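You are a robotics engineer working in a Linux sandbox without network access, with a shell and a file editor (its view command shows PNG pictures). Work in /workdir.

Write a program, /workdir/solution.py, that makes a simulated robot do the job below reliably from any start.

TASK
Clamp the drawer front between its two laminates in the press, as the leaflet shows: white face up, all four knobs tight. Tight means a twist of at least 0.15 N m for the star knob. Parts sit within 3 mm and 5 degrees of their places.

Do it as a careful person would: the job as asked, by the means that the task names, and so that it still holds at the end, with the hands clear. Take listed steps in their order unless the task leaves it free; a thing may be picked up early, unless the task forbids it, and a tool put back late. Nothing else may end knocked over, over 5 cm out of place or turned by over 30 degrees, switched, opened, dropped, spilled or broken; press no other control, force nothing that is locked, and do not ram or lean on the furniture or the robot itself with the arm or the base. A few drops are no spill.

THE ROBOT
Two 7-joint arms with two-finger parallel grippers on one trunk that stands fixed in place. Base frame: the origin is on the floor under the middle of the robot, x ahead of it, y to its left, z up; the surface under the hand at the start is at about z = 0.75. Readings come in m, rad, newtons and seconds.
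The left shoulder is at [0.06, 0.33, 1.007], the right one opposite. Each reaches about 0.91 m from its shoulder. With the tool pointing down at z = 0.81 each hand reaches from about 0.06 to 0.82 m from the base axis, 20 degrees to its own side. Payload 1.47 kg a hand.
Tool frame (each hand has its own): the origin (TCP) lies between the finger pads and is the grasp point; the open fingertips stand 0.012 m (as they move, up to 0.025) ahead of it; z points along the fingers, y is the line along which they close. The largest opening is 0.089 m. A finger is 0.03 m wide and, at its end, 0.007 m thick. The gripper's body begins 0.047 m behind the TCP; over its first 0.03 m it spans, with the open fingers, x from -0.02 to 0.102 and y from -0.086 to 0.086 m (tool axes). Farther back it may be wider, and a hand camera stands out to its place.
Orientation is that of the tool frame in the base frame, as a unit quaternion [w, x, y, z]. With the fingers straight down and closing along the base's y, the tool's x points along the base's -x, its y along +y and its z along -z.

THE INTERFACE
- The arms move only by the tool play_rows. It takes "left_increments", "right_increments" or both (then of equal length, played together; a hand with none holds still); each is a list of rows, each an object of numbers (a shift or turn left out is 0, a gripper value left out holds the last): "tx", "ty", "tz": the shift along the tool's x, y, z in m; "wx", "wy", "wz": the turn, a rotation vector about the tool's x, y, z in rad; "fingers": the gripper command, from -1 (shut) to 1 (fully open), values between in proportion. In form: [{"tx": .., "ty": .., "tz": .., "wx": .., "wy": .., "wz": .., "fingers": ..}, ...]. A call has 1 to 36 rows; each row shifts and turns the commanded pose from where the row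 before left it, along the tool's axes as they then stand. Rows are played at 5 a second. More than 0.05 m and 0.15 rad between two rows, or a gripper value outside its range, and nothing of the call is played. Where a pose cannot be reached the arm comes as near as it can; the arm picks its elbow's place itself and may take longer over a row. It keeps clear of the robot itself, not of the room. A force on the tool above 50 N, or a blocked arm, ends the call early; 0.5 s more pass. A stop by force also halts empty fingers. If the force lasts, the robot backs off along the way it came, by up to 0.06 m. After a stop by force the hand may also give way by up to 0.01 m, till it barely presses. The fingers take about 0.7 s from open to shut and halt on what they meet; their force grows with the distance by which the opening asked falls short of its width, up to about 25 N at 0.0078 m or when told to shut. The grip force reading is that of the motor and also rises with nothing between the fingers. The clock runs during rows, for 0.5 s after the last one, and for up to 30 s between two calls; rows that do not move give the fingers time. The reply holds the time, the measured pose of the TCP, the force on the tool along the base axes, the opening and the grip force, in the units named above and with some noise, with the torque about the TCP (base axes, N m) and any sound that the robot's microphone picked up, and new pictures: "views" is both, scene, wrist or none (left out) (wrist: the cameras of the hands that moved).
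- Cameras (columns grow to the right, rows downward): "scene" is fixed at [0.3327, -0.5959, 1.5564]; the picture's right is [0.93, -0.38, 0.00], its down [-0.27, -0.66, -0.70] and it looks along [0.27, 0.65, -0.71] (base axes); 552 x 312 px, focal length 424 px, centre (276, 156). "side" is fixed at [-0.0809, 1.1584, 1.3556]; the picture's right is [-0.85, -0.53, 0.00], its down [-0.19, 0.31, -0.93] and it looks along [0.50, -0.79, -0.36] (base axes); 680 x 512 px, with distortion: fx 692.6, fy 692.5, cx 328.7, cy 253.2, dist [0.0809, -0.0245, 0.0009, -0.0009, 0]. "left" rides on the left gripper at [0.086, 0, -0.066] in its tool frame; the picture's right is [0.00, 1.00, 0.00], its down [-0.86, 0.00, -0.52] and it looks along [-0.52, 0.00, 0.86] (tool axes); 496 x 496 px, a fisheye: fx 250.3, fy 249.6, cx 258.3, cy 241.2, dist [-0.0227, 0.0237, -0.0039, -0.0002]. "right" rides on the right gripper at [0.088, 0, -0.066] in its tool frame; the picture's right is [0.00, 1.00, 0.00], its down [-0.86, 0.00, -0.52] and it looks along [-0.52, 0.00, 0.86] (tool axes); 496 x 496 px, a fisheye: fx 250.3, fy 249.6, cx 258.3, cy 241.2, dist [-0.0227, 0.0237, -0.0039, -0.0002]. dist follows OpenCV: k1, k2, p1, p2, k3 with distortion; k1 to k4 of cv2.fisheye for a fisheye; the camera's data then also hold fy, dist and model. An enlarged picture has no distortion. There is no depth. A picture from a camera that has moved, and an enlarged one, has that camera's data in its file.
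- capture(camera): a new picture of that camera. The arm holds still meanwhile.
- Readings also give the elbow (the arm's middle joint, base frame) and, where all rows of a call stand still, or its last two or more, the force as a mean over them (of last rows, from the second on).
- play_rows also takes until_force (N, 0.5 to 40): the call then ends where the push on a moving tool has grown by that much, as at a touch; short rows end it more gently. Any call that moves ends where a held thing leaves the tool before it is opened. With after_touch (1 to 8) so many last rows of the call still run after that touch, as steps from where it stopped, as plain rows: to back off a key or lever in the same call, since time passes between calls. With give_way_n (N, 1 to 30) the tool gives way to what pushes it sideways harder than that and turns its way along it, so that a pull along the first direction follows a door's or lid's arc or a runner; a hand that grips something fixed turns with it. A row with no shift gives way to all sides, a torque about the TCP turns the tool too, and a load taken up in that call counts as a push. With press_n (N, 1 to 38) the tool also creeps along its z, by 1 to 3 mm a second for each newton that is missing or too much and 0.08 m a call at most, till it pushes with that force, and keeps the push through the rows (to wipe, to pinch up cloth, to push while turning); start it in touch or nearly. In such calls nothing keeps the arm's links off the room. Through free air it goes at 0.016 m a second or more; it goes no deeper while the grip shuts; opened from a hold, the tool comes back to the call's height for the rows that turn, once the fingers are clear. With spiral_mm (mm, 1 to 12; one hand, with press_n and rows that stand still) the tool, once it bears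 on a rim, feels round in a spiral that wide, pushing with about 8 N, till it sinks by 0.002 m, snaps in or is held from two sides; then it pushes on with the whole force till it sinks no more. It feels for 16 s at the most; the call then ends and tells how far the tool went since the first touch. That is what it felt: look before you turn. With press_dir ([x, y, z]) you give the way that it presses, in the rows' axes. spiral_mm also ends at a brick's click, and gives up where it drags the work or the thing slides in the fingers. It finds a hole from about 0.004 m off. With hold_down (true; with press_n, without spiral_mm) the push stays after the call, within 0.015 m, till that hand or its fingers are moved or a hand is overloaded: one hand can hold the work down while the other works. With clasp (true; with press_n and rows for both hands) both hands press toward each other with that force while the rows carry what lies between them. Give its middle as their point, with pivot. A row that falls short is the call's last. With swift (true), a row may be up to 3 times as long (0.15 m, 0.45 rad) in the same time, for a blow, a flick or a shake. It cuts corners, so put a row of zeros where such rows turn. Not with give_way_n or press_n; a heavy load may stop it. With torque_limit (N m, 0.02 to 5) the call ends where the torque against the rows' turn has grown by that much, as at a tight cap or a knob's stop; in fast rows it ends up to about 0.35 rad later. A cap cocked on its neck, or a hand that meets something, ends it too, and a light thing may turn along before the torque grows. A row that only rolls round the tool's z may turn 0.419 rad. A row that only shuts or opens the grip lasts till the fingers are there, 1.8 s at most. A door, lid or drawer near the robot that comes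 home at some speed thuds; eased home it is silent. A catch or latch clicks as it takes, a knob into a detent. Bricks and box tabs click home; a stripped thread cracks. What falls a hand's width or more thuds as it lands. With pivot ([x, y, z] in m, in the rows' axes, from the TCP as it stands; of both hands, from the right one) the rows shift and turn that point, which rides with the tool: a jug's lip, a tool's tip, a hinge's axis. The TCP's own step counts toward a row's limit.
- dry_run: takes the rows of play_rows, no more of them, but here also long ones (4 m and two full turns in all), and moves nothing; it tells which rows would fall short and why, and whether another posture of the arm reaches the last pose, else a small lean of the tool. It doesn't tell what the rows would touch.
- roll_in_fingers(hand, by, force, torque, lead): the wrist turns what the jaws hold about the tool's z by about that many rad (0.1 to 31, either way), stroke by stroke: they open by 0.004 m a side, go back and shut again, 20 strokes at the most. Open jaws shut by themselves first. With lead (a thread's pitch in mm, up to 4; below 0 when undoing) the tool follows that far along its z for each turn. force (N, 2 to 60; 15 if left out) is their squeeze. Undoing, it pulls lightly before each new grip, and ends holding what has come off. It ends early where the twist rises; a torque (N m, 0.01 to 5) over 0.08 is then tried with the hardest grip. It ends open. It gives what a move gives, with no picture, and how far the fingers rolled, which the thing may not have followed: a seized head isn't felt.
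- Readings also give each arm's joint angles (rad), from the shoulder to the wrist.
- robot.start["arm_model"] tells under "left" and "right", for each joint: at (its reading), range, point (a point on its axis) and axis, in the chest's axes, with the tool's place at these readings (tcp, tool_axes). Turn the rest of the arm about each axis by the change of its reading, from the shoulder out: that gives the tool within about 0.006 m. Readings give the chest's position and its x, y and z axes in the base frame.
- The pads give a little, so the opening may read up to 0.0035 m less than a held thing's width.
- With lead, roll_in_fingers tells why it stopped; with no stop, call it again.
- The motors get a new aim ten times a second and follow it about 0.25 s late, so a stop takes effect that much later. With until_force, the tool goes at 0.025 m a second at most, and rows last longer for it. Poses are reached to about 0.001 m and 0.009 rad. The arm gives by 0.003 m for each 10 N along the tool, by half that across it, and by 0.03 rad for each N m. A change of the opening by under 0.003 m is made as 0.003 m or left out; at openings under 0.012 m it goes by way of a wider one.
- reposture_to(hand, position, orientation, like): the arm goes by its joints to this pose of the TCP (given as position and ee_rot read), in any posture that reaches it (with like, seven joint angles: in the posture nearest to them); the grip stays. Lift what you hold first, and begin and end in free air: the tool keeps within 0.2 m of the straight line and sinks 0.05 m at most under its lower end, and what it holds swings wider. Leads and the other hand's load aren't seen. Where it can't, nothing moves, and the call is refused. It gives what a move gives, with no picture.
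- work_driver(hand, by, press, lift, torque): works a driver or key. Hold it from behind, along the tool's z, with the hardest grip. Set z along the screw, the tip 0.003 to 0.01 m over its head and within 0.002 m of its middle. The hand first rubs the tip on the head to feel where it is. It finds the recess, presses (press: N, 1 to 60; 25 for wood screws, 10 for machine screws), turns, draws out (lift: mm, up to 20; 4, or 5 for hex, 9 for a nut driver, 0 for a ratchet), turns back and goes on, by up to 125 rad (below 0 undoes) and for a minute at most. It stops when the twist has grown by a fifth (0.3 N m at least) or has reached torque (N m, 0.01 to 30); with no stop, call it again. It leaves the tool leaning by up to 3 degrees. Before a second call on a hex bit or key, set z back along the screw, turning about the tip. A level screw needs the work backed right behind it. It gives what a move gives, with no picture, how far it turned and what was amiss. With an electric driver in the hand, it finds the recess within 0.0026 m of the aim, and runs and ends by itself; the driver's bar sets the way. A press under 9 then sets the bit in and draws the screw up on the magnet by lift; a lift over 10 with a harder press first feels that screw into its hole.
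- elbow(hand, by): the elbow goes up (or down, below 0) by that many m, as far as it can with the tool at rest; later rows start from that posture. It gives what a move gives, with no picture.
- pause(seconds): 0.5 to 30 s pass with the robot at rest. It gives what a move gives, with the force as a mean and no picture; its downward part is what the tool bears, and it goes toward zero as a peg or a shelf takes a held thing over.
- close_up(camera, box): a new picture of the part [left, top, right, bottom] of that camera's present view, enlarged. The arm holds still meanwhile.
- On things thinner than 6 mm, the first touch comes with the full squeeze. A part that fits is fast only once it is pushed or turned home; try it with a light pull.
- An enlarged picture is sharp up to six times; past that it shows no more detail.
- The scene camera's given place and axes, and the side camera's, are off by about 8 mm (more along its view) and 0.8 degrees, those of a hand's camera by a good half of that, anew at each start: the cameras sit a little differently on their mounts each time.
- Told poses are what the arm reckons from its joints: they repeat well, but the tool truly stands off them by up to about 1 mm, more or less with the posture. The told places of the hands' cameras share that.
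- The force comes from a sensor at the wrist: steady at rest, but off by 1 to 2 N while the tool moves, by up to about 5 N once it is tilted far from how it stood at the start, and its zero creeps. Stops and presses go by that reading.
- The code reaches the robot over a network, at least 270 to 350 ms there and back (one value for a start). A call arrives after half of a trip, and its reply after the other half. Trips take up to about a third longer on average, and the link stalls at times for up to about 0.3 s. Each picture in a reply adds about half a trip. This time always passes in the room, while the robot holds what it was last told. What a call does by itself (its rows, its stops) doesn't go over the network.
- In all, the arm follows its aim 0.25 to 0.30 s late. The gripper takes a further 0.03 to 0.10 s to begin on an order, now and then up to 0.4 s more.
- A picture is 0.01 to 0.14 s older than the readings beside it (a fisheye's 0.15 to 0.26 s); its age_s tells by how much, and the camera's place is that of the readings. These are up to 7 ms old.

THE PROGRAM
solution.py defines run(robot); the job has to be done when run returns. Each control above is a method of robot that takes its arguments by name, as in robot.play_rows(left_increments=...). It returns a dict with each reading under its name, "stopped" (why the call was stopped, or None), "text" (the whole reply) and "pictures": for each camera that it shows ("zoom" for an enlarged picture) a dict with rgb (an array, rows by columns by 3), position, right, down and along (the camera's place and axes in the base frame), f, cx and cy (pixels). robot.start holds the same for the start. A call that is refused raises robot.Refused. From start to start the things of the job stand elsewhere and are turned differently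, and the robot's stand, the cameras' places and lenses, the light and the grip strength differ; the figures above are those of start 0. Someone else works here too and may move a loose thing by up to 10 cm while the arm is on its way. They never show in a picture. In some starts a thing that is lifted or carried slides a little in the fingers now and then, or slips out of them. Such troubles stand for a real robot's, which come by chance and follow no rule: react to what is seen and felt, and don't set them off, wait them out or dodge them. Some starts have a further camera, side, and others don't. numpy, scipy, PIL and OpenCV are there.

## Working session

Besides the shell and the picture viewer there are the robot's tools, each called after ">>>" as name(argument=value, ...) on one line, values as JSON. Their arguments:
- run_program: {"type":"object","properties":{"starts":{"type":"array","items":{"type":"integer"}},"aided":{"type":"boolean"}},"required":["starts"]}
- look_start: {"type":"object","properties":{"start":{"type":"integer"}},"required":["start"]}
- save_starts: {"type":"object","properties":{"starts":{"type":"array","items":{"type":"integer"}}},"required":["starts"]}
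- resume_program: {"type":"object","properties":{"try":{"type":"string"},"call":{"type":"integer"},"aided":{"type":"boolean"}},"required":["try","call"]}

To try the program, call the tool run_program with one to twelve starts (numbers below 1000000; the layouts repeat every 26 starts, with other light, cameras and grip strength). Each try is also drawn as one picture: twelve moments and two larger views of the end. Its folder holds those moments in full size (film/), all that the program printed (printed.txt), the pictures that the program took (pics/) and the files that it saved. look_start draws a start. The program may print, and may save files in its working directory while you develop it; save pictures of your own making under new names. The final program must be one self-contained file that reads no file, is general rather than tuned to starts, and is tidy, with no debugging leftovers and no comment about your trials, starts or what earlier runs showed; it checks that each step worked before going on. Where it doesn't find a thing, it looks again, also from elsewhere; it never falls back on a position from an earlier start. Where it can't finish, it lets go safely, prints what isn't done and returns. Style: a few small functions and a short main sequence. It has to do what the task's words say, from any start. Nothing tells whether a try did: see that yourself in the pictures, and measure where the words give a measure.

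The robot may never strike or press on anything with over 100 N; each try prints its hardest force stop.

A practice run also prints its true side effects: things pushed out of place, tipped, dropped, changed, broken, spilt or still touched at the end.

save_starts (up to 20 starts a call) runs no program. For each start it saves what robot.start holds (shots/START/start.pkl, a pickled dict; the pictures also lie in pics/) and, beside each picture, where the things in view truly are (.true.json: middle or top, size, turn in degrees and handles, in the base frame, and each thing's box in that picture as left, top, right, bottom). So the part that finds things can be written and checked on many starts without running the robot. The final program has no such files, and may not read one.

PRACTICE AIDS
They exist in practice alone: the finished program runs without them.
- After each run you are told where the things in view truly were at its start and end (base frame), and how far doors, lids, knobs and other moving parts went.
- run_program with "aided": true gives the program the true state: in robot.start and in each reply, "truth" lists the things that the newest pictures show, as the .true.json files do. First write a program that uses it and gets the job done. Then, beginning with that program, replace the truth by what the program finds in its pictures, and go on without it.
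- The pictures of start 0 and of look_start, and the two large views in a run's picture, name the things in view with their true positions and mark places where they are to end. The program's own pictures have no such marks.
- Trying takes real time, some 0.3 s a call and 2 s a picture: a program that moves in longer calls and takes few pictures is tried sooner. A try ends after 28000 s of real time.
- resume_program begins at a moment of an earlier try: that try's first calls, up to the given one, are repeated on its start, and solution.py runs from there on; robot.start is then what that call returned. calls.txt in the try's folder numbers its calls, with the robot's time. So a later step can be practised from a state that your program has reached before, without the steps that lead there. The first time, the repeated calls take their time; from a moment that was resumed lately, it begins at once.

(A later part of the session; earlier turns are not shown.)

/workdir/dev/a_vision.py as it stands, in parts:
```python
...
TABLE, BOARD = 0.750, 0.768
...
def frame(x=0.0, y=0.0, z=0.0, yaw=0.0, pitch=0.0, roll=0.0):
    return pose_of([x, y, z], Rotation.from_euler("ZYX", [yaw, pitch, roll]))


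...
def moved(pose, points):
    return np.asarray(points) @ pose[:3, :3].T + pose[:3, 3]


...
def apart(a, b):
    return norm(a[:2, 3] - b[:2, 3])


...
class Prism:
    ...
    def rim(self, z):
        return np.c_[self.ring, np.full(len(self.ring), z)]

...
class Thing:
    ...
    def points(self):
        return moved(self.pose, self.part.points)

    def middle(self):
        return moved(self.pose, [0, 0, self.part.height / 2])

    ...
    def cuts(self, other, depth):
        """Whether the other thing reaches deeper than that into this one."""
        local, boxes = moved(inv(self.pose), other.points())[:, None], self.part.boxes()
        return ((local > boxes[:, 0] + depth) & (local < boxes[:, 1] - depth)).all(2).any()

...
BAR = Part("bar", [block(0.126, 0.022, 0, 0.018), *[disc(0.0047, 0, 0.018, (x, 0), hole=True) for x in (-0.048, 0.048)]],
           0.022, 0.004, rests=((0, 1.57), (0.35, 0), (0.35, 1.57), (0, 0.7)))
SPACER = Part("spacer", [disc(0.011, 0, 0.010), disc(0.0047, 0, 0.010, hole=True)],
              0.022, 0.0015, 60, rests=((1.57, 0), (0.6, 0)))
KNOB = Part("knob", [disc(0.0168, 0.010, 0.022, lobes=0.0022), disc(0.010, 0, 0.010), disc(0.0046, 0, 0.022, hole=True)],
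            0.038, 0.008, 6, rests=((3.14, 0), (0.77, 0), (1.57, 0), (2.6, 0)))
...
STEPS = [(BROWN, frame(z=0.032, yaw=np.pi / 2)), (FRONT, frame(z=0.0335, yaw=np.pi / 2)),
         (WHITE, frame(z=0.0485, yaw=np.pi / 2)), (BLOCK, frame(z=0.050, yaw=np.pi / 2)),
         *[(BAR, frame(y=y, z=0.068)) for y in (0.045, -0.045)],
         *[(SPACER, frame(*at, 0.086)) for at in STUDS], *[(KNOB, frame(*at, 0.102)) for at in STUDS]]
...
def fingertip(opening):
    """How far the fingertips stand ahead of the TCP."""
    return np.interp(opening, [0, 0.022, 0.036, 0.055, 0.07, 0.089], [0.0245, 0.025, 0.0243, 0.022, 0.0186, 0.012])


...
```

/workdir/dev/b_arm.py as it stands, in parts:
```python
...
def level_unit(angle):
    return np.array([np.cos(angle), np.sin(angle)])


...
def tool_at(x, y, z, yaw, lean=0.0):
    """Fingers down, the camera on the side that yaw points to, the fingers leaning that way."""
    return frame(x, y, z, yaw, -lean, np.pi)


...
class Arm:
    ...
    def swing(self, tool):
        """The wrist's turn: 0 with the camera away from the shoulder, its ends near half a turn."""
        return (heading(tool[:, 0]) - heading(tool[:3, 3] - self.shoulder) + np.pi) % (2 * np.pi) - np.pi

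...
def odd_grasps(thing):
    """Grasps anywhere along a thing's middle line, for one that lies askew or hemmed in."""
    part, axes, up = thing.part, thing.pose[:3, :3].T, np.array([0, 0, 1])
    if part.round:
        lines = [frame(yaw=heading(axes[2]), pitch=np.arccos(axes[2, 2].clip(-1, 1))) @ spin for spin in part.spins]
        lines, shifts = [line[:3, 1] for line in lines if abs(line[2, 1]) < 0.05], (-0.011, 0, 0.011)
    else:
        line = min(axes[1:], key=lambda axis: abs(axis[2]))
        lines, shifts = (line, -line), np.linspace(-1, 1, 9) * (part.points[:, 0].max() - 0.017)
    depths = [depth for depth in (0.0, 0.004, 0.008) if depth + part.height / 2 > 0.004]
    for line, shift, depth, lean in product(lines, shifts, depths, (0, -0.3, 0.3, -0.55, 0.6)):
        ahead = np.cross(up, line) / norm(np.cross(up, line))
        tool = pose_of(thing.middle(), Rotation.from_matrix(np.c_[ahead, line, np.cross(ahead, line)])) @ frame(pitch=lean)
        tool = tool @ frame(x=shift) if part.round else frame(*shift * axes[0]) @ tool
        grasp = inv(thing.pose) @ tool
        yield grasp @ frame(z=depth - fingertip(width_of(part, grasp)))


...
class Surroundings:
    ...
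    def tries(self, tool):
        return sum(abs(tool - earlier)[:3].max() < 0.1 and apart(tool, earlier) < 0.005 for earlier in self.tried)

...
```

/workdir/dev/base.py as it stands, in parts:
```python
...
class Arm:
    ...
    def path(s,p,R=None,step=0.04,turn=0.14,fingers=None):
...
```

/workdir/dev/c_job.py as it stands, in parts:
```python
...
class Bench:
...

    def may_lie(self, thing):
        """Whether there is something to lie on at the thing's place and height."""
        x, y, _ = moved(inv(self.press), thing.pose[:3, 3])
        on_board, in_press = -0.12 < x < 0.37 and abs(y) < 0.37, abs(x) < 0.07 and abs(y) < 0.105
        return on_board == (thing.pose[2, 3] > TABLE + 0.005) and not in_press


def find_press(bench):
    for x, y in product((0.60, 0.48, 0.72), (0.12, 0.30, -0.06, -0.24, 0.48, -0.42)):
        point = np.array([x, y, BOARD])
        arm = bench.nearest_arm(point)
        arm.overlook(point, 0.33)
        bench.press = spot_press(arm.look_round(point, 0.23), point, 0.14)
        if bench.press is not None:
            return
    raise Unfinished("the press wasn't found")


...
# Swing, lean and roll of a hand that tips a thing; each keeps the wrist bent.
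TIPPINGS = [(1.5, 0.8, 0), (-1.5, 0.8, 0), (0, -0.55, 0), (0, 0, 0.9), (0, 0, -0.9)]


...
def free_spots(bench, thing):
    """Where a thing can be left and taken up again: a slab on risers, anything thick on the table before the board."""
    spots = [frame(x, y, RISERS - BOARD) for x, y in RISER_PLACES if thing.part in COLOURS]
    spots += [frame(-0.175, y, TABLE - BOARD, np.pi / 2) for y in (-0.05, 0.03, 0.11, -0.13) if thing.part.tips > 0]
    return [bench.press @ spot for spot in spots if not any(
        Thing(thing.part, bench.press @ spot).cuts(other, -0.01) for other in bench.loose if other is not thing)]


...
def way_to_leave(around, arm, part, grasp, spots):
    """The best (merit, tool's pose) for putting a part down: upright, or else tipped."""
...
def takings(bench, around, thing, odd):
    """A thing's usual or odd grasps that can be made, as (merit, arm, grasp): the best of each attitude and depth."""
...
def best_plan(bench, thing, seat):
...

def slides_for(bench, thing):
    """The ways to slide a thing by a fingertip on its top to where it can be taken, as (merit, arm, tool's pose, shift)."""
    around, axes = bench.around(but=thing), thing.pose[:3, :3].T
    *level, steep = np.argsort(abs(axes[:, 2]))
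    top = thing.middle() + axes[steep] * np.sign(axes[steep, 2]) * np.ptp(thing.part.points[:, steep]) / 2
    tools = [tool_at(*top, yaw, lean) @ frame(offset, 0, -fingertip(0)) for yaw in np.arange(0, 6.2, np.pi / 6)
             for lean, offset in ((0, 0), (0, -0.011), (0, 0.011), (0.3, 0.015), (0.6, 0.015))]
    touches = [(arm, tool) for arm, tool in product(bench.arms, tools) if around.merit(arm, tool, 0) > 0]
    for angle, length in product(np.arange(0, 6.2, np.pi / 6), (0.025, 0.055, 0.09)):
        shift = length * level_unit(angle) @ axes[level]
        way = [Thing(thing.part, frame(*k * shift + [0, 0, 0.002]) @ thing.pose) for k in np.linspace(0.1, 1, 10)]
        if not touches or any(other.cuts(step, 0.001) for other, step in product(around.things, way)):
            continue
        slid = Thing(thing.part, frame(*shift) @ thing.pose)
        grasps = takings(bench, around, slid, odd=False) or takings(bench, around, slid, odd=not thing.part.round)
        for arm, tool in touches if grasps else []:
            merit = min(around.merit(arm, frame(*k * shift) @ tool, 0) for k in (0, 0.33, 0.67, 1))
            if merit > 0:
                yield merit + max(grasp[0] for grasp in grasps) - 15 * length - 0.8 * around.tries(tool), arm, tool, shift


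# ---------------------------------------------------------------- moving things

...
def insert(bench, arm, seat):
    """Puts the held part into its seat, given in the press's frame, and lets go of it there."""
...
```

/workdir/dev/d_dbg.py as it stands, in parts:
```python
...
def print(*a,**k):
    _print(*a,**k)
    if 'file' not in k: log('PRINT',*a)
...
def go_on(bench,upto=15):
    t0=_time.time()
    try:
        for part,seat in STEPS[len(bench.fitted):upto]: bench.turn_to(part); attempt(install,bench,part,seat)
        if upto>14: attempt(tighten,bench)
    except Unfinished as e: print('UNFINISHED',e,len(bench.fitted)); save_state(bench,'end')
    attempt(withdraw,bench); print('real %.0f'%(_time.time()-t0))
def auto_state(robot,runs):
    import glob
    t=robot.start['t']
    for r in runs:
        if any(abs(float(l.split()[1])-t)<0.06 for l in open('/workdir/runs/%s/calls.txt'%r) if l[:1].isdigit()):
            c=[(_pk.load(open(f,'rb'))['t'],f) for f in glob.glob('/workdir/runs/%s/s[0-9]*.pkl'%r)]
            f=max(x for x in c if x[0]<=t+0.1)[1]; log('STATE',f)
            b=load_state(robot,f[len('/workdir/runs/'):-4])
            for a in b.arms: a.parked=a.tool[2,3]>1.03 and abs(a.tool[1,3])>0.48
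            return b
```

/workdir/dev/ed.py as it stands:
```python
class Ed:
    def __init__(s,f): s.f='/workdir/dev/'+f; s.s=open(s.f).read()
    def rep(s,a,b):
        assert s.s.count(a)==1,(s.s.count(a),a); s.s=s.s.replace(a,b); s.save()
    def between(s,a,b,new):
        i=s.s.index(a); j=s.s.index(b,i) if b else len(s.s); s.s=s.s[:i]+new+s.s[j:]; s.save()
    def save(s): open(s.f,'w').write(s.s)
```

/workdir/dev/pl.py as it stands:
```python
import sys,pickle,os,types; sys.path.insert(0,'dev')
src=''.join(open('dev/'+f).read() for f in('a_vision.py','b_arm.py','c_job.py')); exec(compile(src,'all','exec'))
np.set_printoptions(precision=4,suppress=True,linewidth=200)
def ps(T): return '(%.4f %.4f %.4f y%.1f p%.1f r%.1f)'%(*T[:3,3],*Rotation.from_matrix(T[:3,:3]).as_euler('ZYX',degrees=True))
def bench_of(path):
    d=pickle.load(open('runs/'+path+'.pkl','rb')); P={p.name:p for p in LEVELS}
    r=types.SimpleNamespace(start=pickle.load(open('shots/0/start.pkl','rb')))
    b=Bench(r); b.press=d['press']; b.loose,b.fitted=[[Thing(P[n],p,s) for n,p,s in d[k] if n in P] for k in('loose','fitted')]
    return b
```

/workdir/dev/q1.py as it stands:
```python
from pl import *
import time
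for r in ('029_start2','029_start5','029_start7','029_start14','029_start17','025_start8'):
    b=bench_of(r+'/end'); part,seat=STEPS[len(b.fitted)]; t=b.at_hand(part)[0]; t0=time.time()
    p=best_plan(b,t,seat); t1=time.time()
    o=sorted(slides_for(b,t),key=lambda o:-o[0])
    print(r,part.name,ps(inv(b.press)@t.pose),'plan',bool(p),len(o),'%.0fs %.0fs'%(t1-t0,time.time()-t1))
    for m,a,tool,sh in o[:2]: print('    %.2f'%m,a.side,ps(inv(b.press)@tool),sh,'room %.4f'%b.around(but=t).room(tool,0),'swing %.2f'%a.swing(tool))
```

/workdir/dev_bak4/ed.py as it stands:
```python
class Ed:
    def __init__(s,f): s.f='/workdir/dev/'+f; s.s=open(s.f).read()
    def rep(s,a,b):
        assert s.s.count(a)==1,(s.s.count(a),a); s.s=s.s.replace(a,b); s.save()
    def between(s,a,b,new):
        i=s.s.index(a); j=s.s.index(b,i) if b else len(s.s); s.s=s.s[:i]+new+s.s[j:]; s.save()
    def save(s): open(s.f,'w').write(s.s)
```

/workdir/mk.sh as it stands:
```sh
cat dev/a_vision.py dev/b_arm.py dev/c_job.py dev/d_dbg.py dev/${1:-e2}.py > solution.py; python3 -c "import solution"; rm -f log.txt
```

View /workdir/v/m.png

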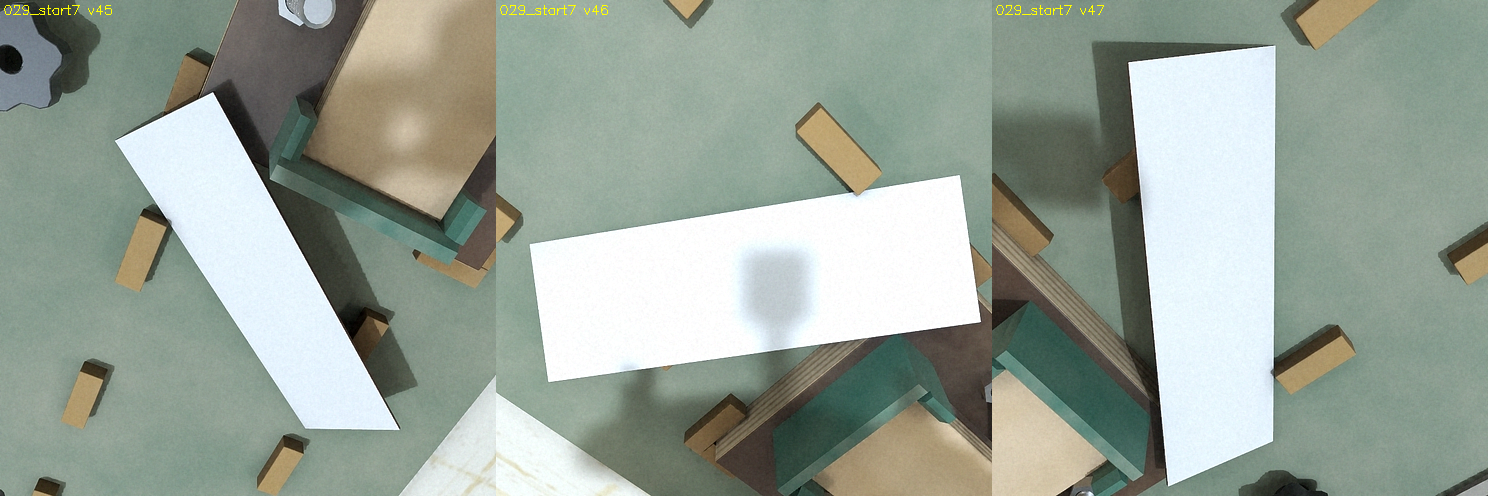

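```bash
cd /workdir && python3 - <<'E'
import sys; sys.path.insert(0,'dev')
from ed import Ed
c=Ed('c_job.py')
c.between('    def may_lie(self, thing):','def find_press(bench):','''    def over_board(self, thing, margin=0.0):
        x, y, _ = moved(inv(self.press), thing.middle())
        return margin - 0.12 < x and abs(y) < 0.37 - margin

    def may_lie(self, thing):
        """Whether there is something to lie on at the thing's place and height."""
        in_press = (abs(moved(inv(self.press), thing.middle())[:2]) < [0.07, 0.105]).all()
        return self.over_board(thing) == (thing.pose[2, 3] > TABLE + 0.005) and not in_press


''')
c.between('def slides_for(bench, thing):','# ---------------------------------------------------------------- moving things','''def shifts_for(bench, around, thing):
    """How a thing can slide, as (merit, shift): best to where it can be taken, else toward the board's near rim."""
    level = sorted(thing.pose[:3, :3].T, key=lambda axis: abs(axis[2]))[:2]
    for angle, length in product(ALL_ROUND, (0.025, 0.055, 0.09, 0.125)):
        shift = length * level_unit(angle) @ level
        way = [Thing(thing.part, frame(*k * shift + [0, 0, 0.002]) @ thing.pose) for k in np.linspace(0.1, 1, 10)]
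        falls = bench.over_board(thing) and not bench.over_board(way[-1], 0.01)
        if not falls and not any(other.cuts(step, 0.001) for other, step in product(around.things, way)):
            slid = Thing(thing.part, frame(*shift) @ thing.pose)
            grasps = takings(bench, around, slid, odd=False) or takings(bench, around, slid, odd=True)
            yield max((grasp[0] for grasp in grasps), default=-4 - 30 * shift[0]) - 15 * length, shift


def slides_for(bench, thing):
    """The ways to slide a thing by shut fingers on its top, as (merit, arm, tool's pose, shift)."""
    around, steep = bench.around(but=thing), abs(thing.pose[2, :3]).argmax()
    top = thing.middle() + thing.pose[:3, steep] * np.sign(thing.pose[2, steep]) * np.ptp(thing.part.points[:, steep]) / 2
    tools = [tool_at(*top, yaw, lean) @ frame(offset, 0, -fingertip(0)) for yaw in ALL_ROUND
             for lean, offset in ((0, 0), (0, -0.011), (0, 0.011), (0.3, 0.015), (0.6, 0.015))]
    touches = [(arm, tool) for arm, tool in product(bench.arms, tools) if around.merit(arm, tool, 0) > 0]
    for (gain, shift), (arm, tool) in product(shifts_for(bench, around, thing), touches):
        merit = min(around.merit(arm, frame(*k * shift) @ tool, 0) for k in np.linspace(0, 1, 5))
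        if merit > 0:
            yield merit + gain - 0.8 * around.tries(tool), arm, tool, shift


''')
c.rep('''TIPPINGS = [(1.5, 0.8, 0), (-1.5, 0.8, 0), (0, -0.55, 0), (0, 0, 0.9), (0, 0, -0.9)]
''','''TIPPINGS = [(1.5, 0.85, 0), (-1.5, 0.85, 0), (0, -0.55, 0), (1.5, -0.55, 0), (-1.5, -0.55, 0), (0, 0, 0.9), (0, 0, -0.9)]
ALL_ROUND = np.arange(12) * np.pi / 6
''')
E
OMP_NUM_THREADS=1 python3 dev/q1.py &
cat > dev/q3.py <<'E'
from pl import *
import time
def show(b,t,seat):
    b.loose=[x for x in b.loose if apart(x.pose,t.pose)>0.03]+[t]; t0=time.time(); p=best_plan(b,t,seat)
    if not p: print('none'); return
    tool=t.pose@p.grasp; s='%s %s pick %s sw %.1f mid %s'%(t.part.name,p.arm.side,ps(tool),p.arm.swing(tool),moved(inv(tool),t.middle()).round(3))
    if not p.direct:
        l=way_to_leave(b.around(but=t),p.arm,t.part,p.grasp,free_spots(b,t))[1]; H=Thing(t.part,l@inv(p.grasp))
        s+='\n     leave %s sw %.1f tilt %.0f fall %.1f'%(ps(l),p.arm.swing(l),np.degrees(np.arccos(H.pose[2,2])),(H.points()[:,2].min()-TABLE)*1e3)
    print(s,p.direct,p.roomy,'%.0fs'%(time.time()-t0),flush=True); b.loose.remove(t)
def lying(b,part,x,y,z,yaw,pitch=0,roll=0):
    T=frame(yaw=yaw,pitch=pitch,roll=roll); return Thing(part,b.press@frame(x,y,z-moved(T,part.points)[:,2].min())@T)
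for r in('029_start11/s10','029_start1/s10'):
    b=bench_of(r); seat=STEPS[10][1]
    for a in [(0.021,0.009,0.068,0,np.pi),(0.106,0.005,0,0,np.pi),(-0.175,-0.05,-0.018,0,np.pi),(-0.175,-0.05,-0.018,1.0,np.pi/2),(-0.175,-0.05,-0.018,-2.0,0.96),(-0.175,0.03,-0.018,0,np.pi/2),(-0.175,0.03,-0.018,3.1,np.pi/2)]:
        show(b,lying(b,KNOB,*a),seat)
b=bench_of('029_start1/s5'); show(b,lying(b,BAR,0,-0.22,0,0.3,0,np.pi/2),STEPS[5][1])
b=bench_of('029_start1/s6'); show(b,lying(b,SPACER,0,-0.22,0,0.3,np.pi/2),STEPS[6][1])
E
OMP_NUM_THREADS=1 python3 dev/q3.py > /tmp/q3.txt; wait; cat /tmp/q3.txt
```

```text
029_start2 bar (0.0043 -0.1311 0.0124 y1.5 p-0.1 r-89.9) plan False 320 1s 9s
    4.66 left (0.0136 -0.1276 0.0479 y-29.9 p0.0 r180.0) [-0.09   -0.0023 -0.0001] room 0.0135 swing 0.04
    4.65 left (0.0096 -0.1316 0.0479 y-59.9 p0.0 r180.0) [-0.09   -0.0023 -0.0001] room 0.0176 swing -0.48
029_start5 bar (0.2441 -0.3128 0.0000 y133.3 p0.0 r0.0) plan False 64 0s 4s
    4.84 right (0.2426 -0.3128 0.0467 y-0.0 p-34.4 r180.0) [-0.0243 -0.0058  0.    ] room 0.0498 swing -0.17
    4.84 right (0.2428 -0.3135 0.0467 y30.0 p-34.4 r180.0) [-0.0243 -0.0058  0.    ] room 0.0595 swing 0.36
029_start7 white laminate (0.0067 0.1503 0.0170 y144.3 p1.2 r31.6) plan False 218 0s 4s
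    0.68 left (0.0182 0.1510 0.0428 y0.2 p0.0 r180.0) [-0.1012  0.0733 -0.0027] room 0.0225 swing 0.12
    0.68 left (0.0072 0.1509 0.0428 y0.2 p0.0 r180.0) [-0.1012  0.0733 -0.0027] room 0.0224 swing 0.12
029_start14 spacer (0.1618 -0.0468 0.0000 y0.6 p0.0 r0.0) plan False 0 1s 13s
029_start17 spacer (-0.0768 0.0169 0.0000 y0.1 p0.0 r0.0) plan False 20 5s 22s
    5.25 right (-0.0878 0.0169 0.0345 y-179.7 p0.0 r180.0) [-0.0217 -0.0124  0.    ] room 0.0025 swing 2.46
    5.24 left (-0.0878 0.0169 0.0345 y-179.7 p0.0 r180.0) [-0.0217 -0.0124  0.    ] room 0.0025 swing -2.55
025_start8 brown laminate (-0.0041 0.1306 0.0100 y0.2 p0.0 r0.0) plan False 586 0s 10s
    6.27 left (0.0014 0.1402 0.0360 y60.0 p0.0 r180.0) [-0.0001  0.025   0.    ] room 0.0205 swing 1.18
    6.25 left (-0.0041 0.1306 0.0360 y-90.0 p0.0 r-180.0) [-0.0001  0.025   0.    ] room 0.0156 swing -1.42
knob left pick (0.6166 0.2130 0.8641 y-90.1 p31.5 r-180.0) sw -1.4 mid [0.   0.   0.02]
     leave (0.4109 0.0731 0.7818 y51.7 p-48.7 r180.0) sw 1.5 tilt 100 fall 0.0 False True 5s
knob left pick (0.7104 0.2345 0.7987 y59.9 p17.2 r180.0) sw 1.2 mid [-0.011  0.     0.024]
     leave (0.4135 0.0765 0.7960 y51.7 p-48.7 r180.0) sw 1.5 tilt 114 fall -0.0 False False 3s
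knob left pick (0.4204 0.1545 0.7781 y-90.1 p31.5 r-180.0) sw -1.1 mid [0.   0.   0.02]
     leave (0.4109 0.0731 0.7818 y51.7 p-48.7 r180.0) sw 1.5 tilt 100 fall 0.0 False True 17s
knob left pick (0.4310 0.1813 0.7827 y57.2 p31.5 r180.0) sw 1.4 mid [ 0.    -0.     0.016]
     leave (0.4128 0.0755 0.7770 y51.7 p-48.7 r180.0) sw 1.5 tilt 10 fall 3.8 False True 11s
knob left pick (0.4083 0.1385 0.7809 y-114.7 p33.2 r180.0) sw -1.5 mid [-0.009  0.     0.023] True True 0s
knob left pick (0.4316 0.2449 0.7851 y179.9 p0.0 r-180.0) sw -2.9 mid [0.    0.    0.016]
     leave (0.4272 0.0802 0.7804 y-34.2 p31.5 r180.0) sw 0.0 tilt 58 fall -0.0 False True 4s
knob left pick (0.4006 0.2458 0.7823 y-2.5 p-34.4 r180.0) sw 0.2 mid [-0.     0.     0.016]
     leave (0.4272 0.0802 0.7781 y-34.2 p31.5 r180.0) sw 0.0 tilt 24 fall 0.3 False True 5s
knob left pick (0.6160 0.0630 0.8641 y-90.1 p31.5 r-180.0) sw -1.1 mid [0.   0.   0.02]
     leave (0.4079 -0.0745 0.7818 y38.3 p-48.7 r180.0) sw 1.5 tilt 100 fall 0.0 False True 7s
none
knob right pick (0.4199 0.0254 0.7781 y89.9 p31.5 r180.0) sw 0.8 mid [-0.    0.    0.02]
     leave (0.4074 0.1827 0.7818 y-31.5 p-48.7 r180.0) sw -1.5 tilt 100 fall 0.0 False True 19s
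knob right pick (0.4304 0.0312 0.7827 y57.2 p31.5 r180.0) sw 0.2 mid [ 0.    -0.     0.016]
     leave (0.4100 0.1812 0.7770 y-31.5 p-48.7 r180.0) sw -1.5 tilt 10 fall 3.8 False True 14s
knob left pick (0.4078 -0.0116 0.7809 y-114.7 p33.2 r180.0) sw -1.2 mid [-0.009  0.     0.023] True True 0s
knob right pick (0.4311 0.0949 0.7851 y179.9 p0.0 r-180.0) sw 2.3 mid [0.    0.    0.016]
     leave (0.4153 -0.0580 0.7804 y122.3 p31.5 r180.0) sw 1.5 tilt 58 fall 0.0 False True 6s
knob left pick (0.4000 0.0957 0.7823 y-2.5 p-34.4 r180.0) sw 0.6 mid [-0.     0.     0.016]
     leave (0.4175 0.1669 0.7781 y-109.2 p31.5 r-180.0) sw -1.5 tilt 24 fall 0.3 False True 7s
bar right pick (0.5972 -0.1641 0.8039 y17.1 p0.0 r180.0) sw -0.0 mid [0.    0.    0.025]
     leave (0.4044 0.1862 0.7796 y54.5 p0.0 r128.4) sw -0.0 tilt 38 fall 0.2 False True 3s
spacer right pick (0.6042 -0.1525 0.7952 y17.1 p17.2 r180.0) sw -0.0 mid [-0.     0.     0.017]
     leave (0.4093 0.1815 0.7777 y-31.5 p-48.7 r180.0) sw -1.5 tilt 24 fall 7.4 False True 4s
```

```bash
cd /workdir && python3 - <<'E'
import sys; sys.path.insert(0,'dev')
from ed import Ed
b=Ed('b_arm.py')
b.rep('''    depths = [depth for depth in (0.0, 0.004, 0.008) if depth + part.height / 2 > 0.004]
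''','''    depths = (0.004, 0.008) if part.round or part.tips < 0 else (0.0, 0.004, 0.008)
''')
d=Ed('d_dbg.py')
d.rep("glob.glob('/workdir/runs/%s/s[0-9]*.pkl'%r)","glob.glob('/workdir/runs/%s/[se]*.pkl'%r)")
d.rep("if any(abs(float(l.split()[1])-t)<0.06 for l in open('/workdir/runs/%s/calls.txt'%r) if l[:1].isdigit()):","r,_,n=r.partition(':')\n        if any(abs(float(l.split()[1])-t)<0.06 and n in('',l.split()[0]) for l in open('/workdir/runs/%s/calls.txt'%r) if l[:1].isdigit()):")
E
cat > dev/e10.py <<'E'
def run(robot):
    CAP[0]=1200
    bench=auto_state(robot,['029_start7:150','029_start2:311','029_start5:286','029_start14:391','029_start17:418']); go_on(bench,len(bench.fitted)+1)
E
sh mk.sh e10; tail -qn1 runs/029_start{7,2,5,14,17}/calls.txt
```

```text
150 378.6 s play_rows
311 794.0 s play_rows
286 688.3 s play_rows
391 962.9 s play_rows
418 1143.4 s play_rows
```

>>> resume_program(try="029_start7", call=150, aided=true)

```text
start 7: the program ran to its end; ended at 506 s after 43 calls; force stops 0; side effects: none; picture: runs/030_start7/film.png
truly, at the start (base frame, m): brown backing laminate middle [0.605, 0.275, 0.779], turned 0.0 degrees; plywood drawer front middle [0.605, 0.361, 0.785], turned 0.0 degrees; white face laminate middle [0.605, 0.447, 0.779], turned 0.0 degrees; red pressing block middle [0.605, -0.045, 0.787], turned 0.0 degrees; clamping bar middle [0.605, -0.117, 0.777], turned 0.0 degrees; clamping bar middle [0.605, -0.171, 0.777], turned 0.0 degrees; steel spacer middle [0.442, -0.158, 0.755], turned 24.0 degrees; steel spacer middle [0.724, -0.252, 0.773], turned -159.0 degrees; steel spacer middle [0.602, -0.23, 0.773], turned -179.0 degrees; steel spacer middle [0.791, -0.192, 0.773], turned -156.0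 degrees; star knob middle [0.725, 0.22, 0.779], turned -90.0 degrees; star knob middle [0.725, 0.15, 0.779], turned -90.0 degrees; star knob middle [0.725, 0.08, 0.779], turned -90.0 degrees; star knob middle [0.725, 0.01, 0.779], turned -90.0 degrees; laminate chip middle [0.39, -0.165, 0.751], turned -30.0 degrees; laminate press middle [0.595, 0.115, 0.823], turned -90.0 degrees
truly, at the end (base frame, m): brown backing laminate middle [0.595, 0.115, 0.801], turned -90.0 degrees; plywood drawer front middle [0.596, 0.114, 0.809], turned -90.0 degrees; white face laminate middle [0.596, 0.114, 0.817], turned -90.0 degrees; red pressing block middle [0.605, -0.045, 0.787], turned 0.0 degrees; clamping bar middle [0.605, -0.117, 0.777], turned 0.0 degrees; clamping bar middle [0.605, -0.171, 0.777], turned 0.0 degrees; steel spacer middle [0.442, -0.158, 0.755], turned 24.0 degrees; steel spacer middle [0.724, -0.252, 0.773], turned -159.0 degrees; steel spacer middle [0.602, -0.23, 0.773], turned -179.0 degrees; steel spacer middle [0.791, -0.192, 0.773], turned -156.0 degrees; star knob middle [0.725, 0.22, 0.779], turned -90.0 degrees; star knob middle [0.725, 0.15, 0.779], turned -90.0 degrees; star knob middle [0.725, 0.08, 0.779], turned -90.0 degrees; star knob middle [0.725, 0.01, 0.779], turned -90.0 degrees; used sanding disc middle [0.535, 0.605, 0.851], turned -90.0 degrees; grinder pad middle [0.535, 0.605, 0.844], turned to 0.0 degrees (shut 0.0, open 360.0)
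truly, parts that move: grinder pad turns from 0 (shut) to 360 (open) degrees: 0 at the start, 0 to 0 on the way, 0 at the end
real 238
```

```bash
cd /workdir; grep -v settle runs/030_start7/log.txt | cut -c1-250
```

```text
STATE /workdir/runs/029_start7/end.pkl
NO PLAN white laminate ['(0.6022 0.2639 0.7850 y144.1 p1.2 r31.6)']
   unfold left (np.float64(-0.11777093061065354), np.float64(0.11777093061065358)) [0.086, 0.108, 0.035, 1.73, -0.003, 1.304, 0.127]
   lower slide_clear left 10.1 xy [ 0.7 -0. ] [-0.1, 0.5, 0.4] 0.0 stopped in row 7 (left hand): the force on the tool changed 
SLIDE True t406 (0.6022 0.2639 0.7850 y144.1 p1.2 r31.6) (0.6137 0.2646 0.8108 y0.0 p0.0 r180.0) [0.5013 0.3376 0.7829]
   search hunt t410 v1 white laminate [0.501 0.338 0.783] []
   search hunt t425 v4 white laminate [0.501 0.338 0.783] ['0.90(0.6018 0.2722 0.7815 y153.2 p3.9 r11.0)TRUE d[1, -1, 1] yaw -27.0 tilt 11', '0.30(0.4514 0.3162 0.7680 y-89.9 p1.4 r38.2)TRUE d[-150, 43, -12] yaw -27.0 tilt 11']
   unfold left (np.float64(-0.1578947152494433), np.float64(-0.9483953436112489)) [-0.021, 0.11, 0.19, 1.73, -0.023, 1.304, -0.934]
   fit verified v5 white laminate 0.92 [ 0.1 -0.1 -0.5 -0.4 -0.4 -0.1] (0.6017 0.2722 0.7809 y153.0 p3.6 r10.5) TRUE d[1, -1, 1] yaw -27.0 tilt 11
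PLAN t471 white laminate [0.     0.     0.0485] left (0.6017 0.2722 0.7809 y153.0 p3.6 r10.5) tool (0.6022 0.2757 0.7993 y-27.0 p-3.6 r169.5) direct True True [-0.     0.     0.018]
   fit look_again v8 white laminate 0.92 [ 0.2  0.2 -0.1 -0.   0.  -0. ] (0.6014 0.2720 0.7809 y153.0 p3.6 r10.5) TRUE d[0, -1, 1] yaw -27.0 tilt 11
   lower pick left 0.2 xy [-0.5  0.6] [0.3, 0.4, 0.3] 0.0689 
   in_hand v9 white laminate 0.86 [-0.2  0.6 -0.7  0.2  0.2 -0. ] TRUE d[0, -1, 0] yaw -90.0 tilt 1
   fit sight_press v10 press without its bed 0.71 [-0.5  0.1 -0.1  0.   0.   0.1] (0.5945 0.1138 0.7679 y-0.1 p0.0 r0.0) 
   lower seat_by_feel left 8.6 xy [ 0.3 -0.2] [-0.3, 0.4, 0.1] 0.0559 stopped in row 5 (left hand): the force on the tool changed 
   lower seat_by_feel left 3.1 xy [ 0.7 -0.1] [-1.5, 0.8, 4.6] 0.0559 
   fit confirm v11 white laminate 0.92 [-0.3 -0.3 -0.2 -0.   0.  -0. ] (0.5953 0.1134 0.8163 y89.8 p0.0 r-0.0) TRUE d[-1, -1, 0] yaw -90.0 tilt 0
FITTED 3 white laminate t501
PRINT real 238
```

>>> resume_program(try="029_start2", call=311, aided=true)

```text
start 2: the program ran to its end; ended at 1214 s after 136 calls; force stops 0; side effects: none; picture: runs/031_start2/film.png
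truly, at the start (base frame, m): brown backing laminate middle [0.605, 0.275, 0.779], turned 0.0 degrees; plywood drawer front middle [0.605, 0.361, 0.785], turned 0.0 degrees; white face laminate middle [0.605, 0.447, 0.779], turned 0.0 degrees; red pressing block middle [0.605, -0.045, 0.787], turned 0.0 degrees; clamping bar middle [0.605, -0.117, 0.777], turned 0.0 degrees; clamping bar middle [0.605, -0.171, 0.777], turned 0.0 degrees; steel spacer middle [0.528, -0.271, 0.755], turned 31.0 degrees; steel spacer middle [0.792, -0.196, 0.773], turned -163.0 degrees; steel spacer middle [0.62, -0.217, 0.773], turned 2.0 degrees; steel spacer middle [0.712, -0.169, 0.773], turned 151.0 degrees; star knob middle [0.725, 0.22, 0.779], turned -90.0 degrees; star knob middle [0.725, 0.15, 0.779], turned -90.0 degrees; star knob middle [0.709, 0.086, 0.779], turned 147.0 degrees; star knob middle [0.725, 0.01, 0.779], turned -90.0 degrees; laminate chip middle [0.39, -0.165, 0.751], turned -30.0 degrees; laminate press middle [0.595, 0.115, 0.823], turned -90.0 degrees
truly, at the end (base frame, m): brown backing laminate middle [0.595, 0.115, 0.801], turned -90.0 degrees; plywood drawer front middle [0.595, 0.115, 0.809], turned -90.0 degrees; white face laminate middle [0.596, 0.115, 0.817], turned -90.0 degrees; red pressing block middle [0.596, 0.115, 0.827], turned -90.0 degrees; clamping bar middle [0.595, 0.159, 0.845], turned 0.0 degrees; clamping bar middle [0.595, 0.069, 0.845], turned 180.0 degrees; steel spacer middle [0.528, -0.271, 0.755], turned 31.0 degrees; steel spacer middle [0.792, -0.196, 0.773], turned -163.0 degrees; steel spacer middle [0.62, -0.217, 0.773], turned 2.0 degrees; steel spacer middle [0.712, -0.169, 0.773], turned 151.0 degrees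; star knob middle [0.725, 0.22, 0.779], turned -90.0 degrees; star knob middle [0.725, 0.15, 0.779], turned -90.0 degrees; star knob middle [0.709, 0.086, 0.779], turned 147.0 degrees; star knob middle [0.725, 0.01, 0.779], turned -90.0 degrees; used sanding disc middle [0.535, 0.605, 0.851], turned -90.0 degrees; grinder pad middle [0.535, 0.605, 0.844], turned to 0.0 degrees (shut 0.0, open 360.0)
truly, parts that move: grinder pad turns from 0 (shut) to 360 (open) degrees: 0 at the start, 0 to 0 on the way, 0 at the end
Trying again: the bar isn't fitted yet.
real 641
```

```bash
cd /workdir; grep -v settle runs/031_start2/log.txt | cut -c1-250; sed -n 150,162p runs/030_start7/calls.txt
```

```text
STATE /workdir/runs/029_start2/s5.pkl
NO PLAN bar ['(0.5996 -0.0167 0.7804 y1.5 p-0.1 r-89.9)']
   unfold left (np.float64(-0.5587672782295436), np.float64(0.03516850263124427)) [0.41, 0.106, 0.162, 1.733, -0.021, 1.3, 0.051]
   lower slide_clear left 7.3 xy [-0.2  0.2] [0.3, -0.1, 0.4] 0.0 stopped in row 8 (left hand): the force on the tool changed 
SLIDE True t825 (0.5996 -0.0167 0.7804 y1.5 p-0.1 r-89.9) (0.6089 -0.0132 0.8159 y-30.0 p0.0 r180.0) [ 0.5094 -0.01    0.7803]
   search hunt t829 v1 bar [ 0.509 -0.01   0.78 ] []
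   unfold left (np.float64(-0.6480866094562528), np.float64(0.00040271044756234886)) [0.452, 0.106, 0.209, 1.735, -0.023, 1.299, 0.017]
   unfold left (np.float64(-0.5870042604140072), np.float64(1.639320361405317)) [0.396, 0.108, 0.202, 1.733, -0.023, 1.3, 1.66]
   search hunt t851 v4 bar [ 0.509 -0.01   0.78 ] ['0.77(0.5114 -0.0203 0.7802 y-178.5 p-0.0 r90.0)TRUE d[0, 0, 1] yaw 1.0 tilt 90', '0.37(0.5075 -0.0209 0.7986 y-179.6 p22.5 r87.6)TRUE d[-4, -1, 20] yaw 1.0 tilt 90']
   fit verified v5 bar 0.85 [ 0.3  0.2 -0.2  0.3 -0.1 -0.2] (0.5111 -0.0205 0.7804 y-178.6 p0.1 r90.2) TRUE d[0, 0, 1] yaw 1.0 tilt 90
PLAN t894 bar [ 0.    -0.045  0.068] right (0.5107 -0.0025 0.7803 y-178.6 p0.1 r-89.8) tool (0.4929 -0.0118 0.7965 y1.3 p17.2 r179.7) direct False True [ 0.022 -0.     0.01 ]
   unfold right (np.float64(0.6344408494270379), np.float64(-0.6120580663344555)) [0.272, 0.11, 0.382, 1.737, -0.045, 1.302, 0.642]
   fit look_again v8 bar 0.85 [-0.5 -0.  -0.4  0.  -0.5  0. ] (0.5112 -0.0021 0.7804 y-178.2 p0.1 r-89.7) TRUE d[0, 0, 1] yaw 1.0 tilt 90
   lower pick left 0.1 xy [-0.7  0.3] [0.3, 0.0, -0.3] 0.0308 
   lower set_down left 4.2 xy [1.1 0.3] [1.9, 0.7, 1.1] 0.018 stopped in row 11 (right hand): the force on the tool change
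SETDOWN t936 (0.3668 0.2340 0.8172 y56.7 p-0.2 r128.4)
   search hunt t946 v9 bar [0.42  0.225 0.775] []
   search hunt t961 v12 bar [0.42  0.225 0.775] ['0.75(0.4486 0.2162 0.7620 y-110.1 p0.3 r91.2)TRUE d[1, -1, 1] yaw 70.0 tilt 90', '0.27(0.4431 0.2174 0.7881 y-111.1 p23.4 r91.9)TRUE d[-4, 1, 27] yaw 70.0 tilt 90']
   fit verified v13 bar 0.84 [-0.1  0.6  0.1 -1.1 -0.1  0.3] (0.4486 0.2162 0.7626 y-110.2 p0.0 r90.0) TRUE d[1, -1, 2] yaw 70.0 tilt 90
PLAN t1005 bar [ 0.    -0.045  0.068] left (0.4317 0.2225 0.7626 y-110.2 p0.0 r-90.0) tool (0.4283 0.1873 0.7798 y-110.2 p-34.4 r-180.0) direct False True [-0.038  0.    -0.005]
   fit look_again v16 bar 0.92 [-0.3  0.  -0.2  0.  -0.1 -0. ] (0.4317 0.2228 0.7626 y-110.2 p0.0 r-90.0) TRUE d[1, 0, 2] yaw 70.0 tilt 90
   lower pick left 0.4 xy [0.1 1.2] [0.1, 0.1, 0.3] 0.0304 
   unfold left (np.float64(-0.7570416238647378), np.float64(-0.007395580417119074)) [0.368, 0.113, 0.414, 1.737, -0.051, 1.297, 0.028]
   lower set_down left 21.0 xy [-0.1 -0.2] [-0.8, 0.6, 0.3] 0.018 stopped in row 6 (left hand): the force on the tool changed 
SETDOWN t1049 (0.4205 -0.0702 0.8335 y-44.2 p-0.2 r-128.6)
   search hunt t1055 v17 bar [ 0.42  -0.015  0.785] []
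   unfold left (np.float64(-0.6958840065201265), np.float64(1.631446802238269)) [0.429, 0.113, 0.283, 1.73, -0.031, 1.304, 1.658]
   search hunt t1072 v20 bar [ 0.42  -0.015  0.785] ['0.74(0.4384 0.0227 0.7725 y-50.1 p-7.6 r98.3)TRUE d[1, -1, 1] yaw 130.0 tilt 99']
   unfold left (np.float64(-0.7574927904341242), np.float64(-0.9427176403487101)) [0.38, 0.115, 0.401, 1.731, -0.044, 1.302, -0.908]
   fit verified v21 bar 0.82 [ 0.   0.  -0.1  0.1 -0.1 -0. ] (0.4385 0.0227 0.7726 y-50.2 p-7.6 r98.4) TRUE d[1, -1, 1] yaw 130.0 tilt 99
PLAN t1118 bar [ 0.    -0.045  0.068] left (0.4250 0.0110 0.7700 y-50.2 p-7.6 r-81.6) tool (0.4299 0.0152 0.7880 y-49.1 p0.0 r-171.7) direct False True [0.    0.    0.017]
   unfold left (np.float64(-0.7212270482142623), np.float64(-0.13501034993505012)) [0.45, 0.112, 0.29, 1.731, -0.035, 1.304, -0.113]
   fit look_again v24 bar 0.87 [ 0.2  0.1 -0.2  0.  -0.1 -0. ] (0.4250 0.0107 0.7699 y-50.1 p-7.6 r-81.6) TRUE d[1, -1, 1] yaw 130.0 tilt 99
   lower pick left -0.4 xy [-0.5  0. ] [-0.2, 0.3, 0.5] 0.0308 
PRINT Trying again: the bar isn't fitted yet.
   lower set_down left 3.0 xy [-0.7  0.2] [-0.1, 0.2, 0.7] 0.018 stopped in row 12 (left hand): the force on the tool changed
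SETDOWN t1154 (0.3804 -0.0567 0.8142 y-43.5 p-0.0 r-128.6)
   search hunt t1159 v25 bar [ 0.42  -0.015  0.769] ['0.76(0.4140 -0.0177 0.7500 y130.4 p0.0 r0.0)']
   unfold left (np.float64(-0.8326098924744442), np.float64(-0.9438452582292238)) [0.531, 0.115, 0.323, 1.728, -0.04, 1.307, -0.916]
   fit verified v26 bar 0.87 [-0.2 -0.1  0.7  0.3  0.2 -0. ] (0.4142 -0.0178 0.7507 y130.4 p0.2 r0.3) 
PLAN t1175 bar [ 0.    -0.045  0.068] left (0.4142 -0.0178 0.7500 y130.4 p0.0 r0.0) tool (0.4142 -0.0178 0.7790 y-49.6 p0.0 r180.0) direct True True [-0.    0.    0.02]
   unfold left (np.float64(-0.7763322860681842), np.float64(-0.08940165039865322)) [0.417, 0.115, 0.382, 1.731, -0.045, 1.306, -0.056]
   det look_again v29 bar ['0.79(0.4142 -0.0176 0.7500 y130.']
   lower pick left -0.1 xy [-0.1  0.2] [-0.1, 0.3, 0.5] 0.0348 
   in_hand v30 bar 0.86 [-0.   0.   0.3  0.1 -0.2 -0.1] TRUE d[0, -1, 1] yaw -180.0 tilt 180
   fit sight_press v31 press without its bed 0.60 [-0.2  0.   0.1  0.   0.  -0.1] (0.5952 0.1144 0.7681 y-0.1 p0.0 r0.0) 
   lower seat_by_feel left 2.0 xy [ 0.2 -0.3] [-0.5, 0.1, 2.8] 0.022 
   fit confirm v32 bar 0.81 [-0.1  0.8  0.1 -0.  -0.1 -0.3] (0.5954 0.0685 0.8361 y179.6 p-0.1 r-0.0) TRUE d[0, 0, 0] yaw 180.0 tilt 180
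FITTED 6 bar t1210
PRINT real 641
150 378.6 s play_rows
151 384.4 s play_rows
152 385.6 s play_rows
153 387.4 s reposture_to
154 389.9 s play_rows
155 391.5 s play_rows
156 393.7 s play_rows
157 401.8 s play_rows
158 404.4 s play_rows
159 406.0 s play_rows
160 408.6 s play_rows
161 410.3 s play_rows
162 410.6 s close_up
```

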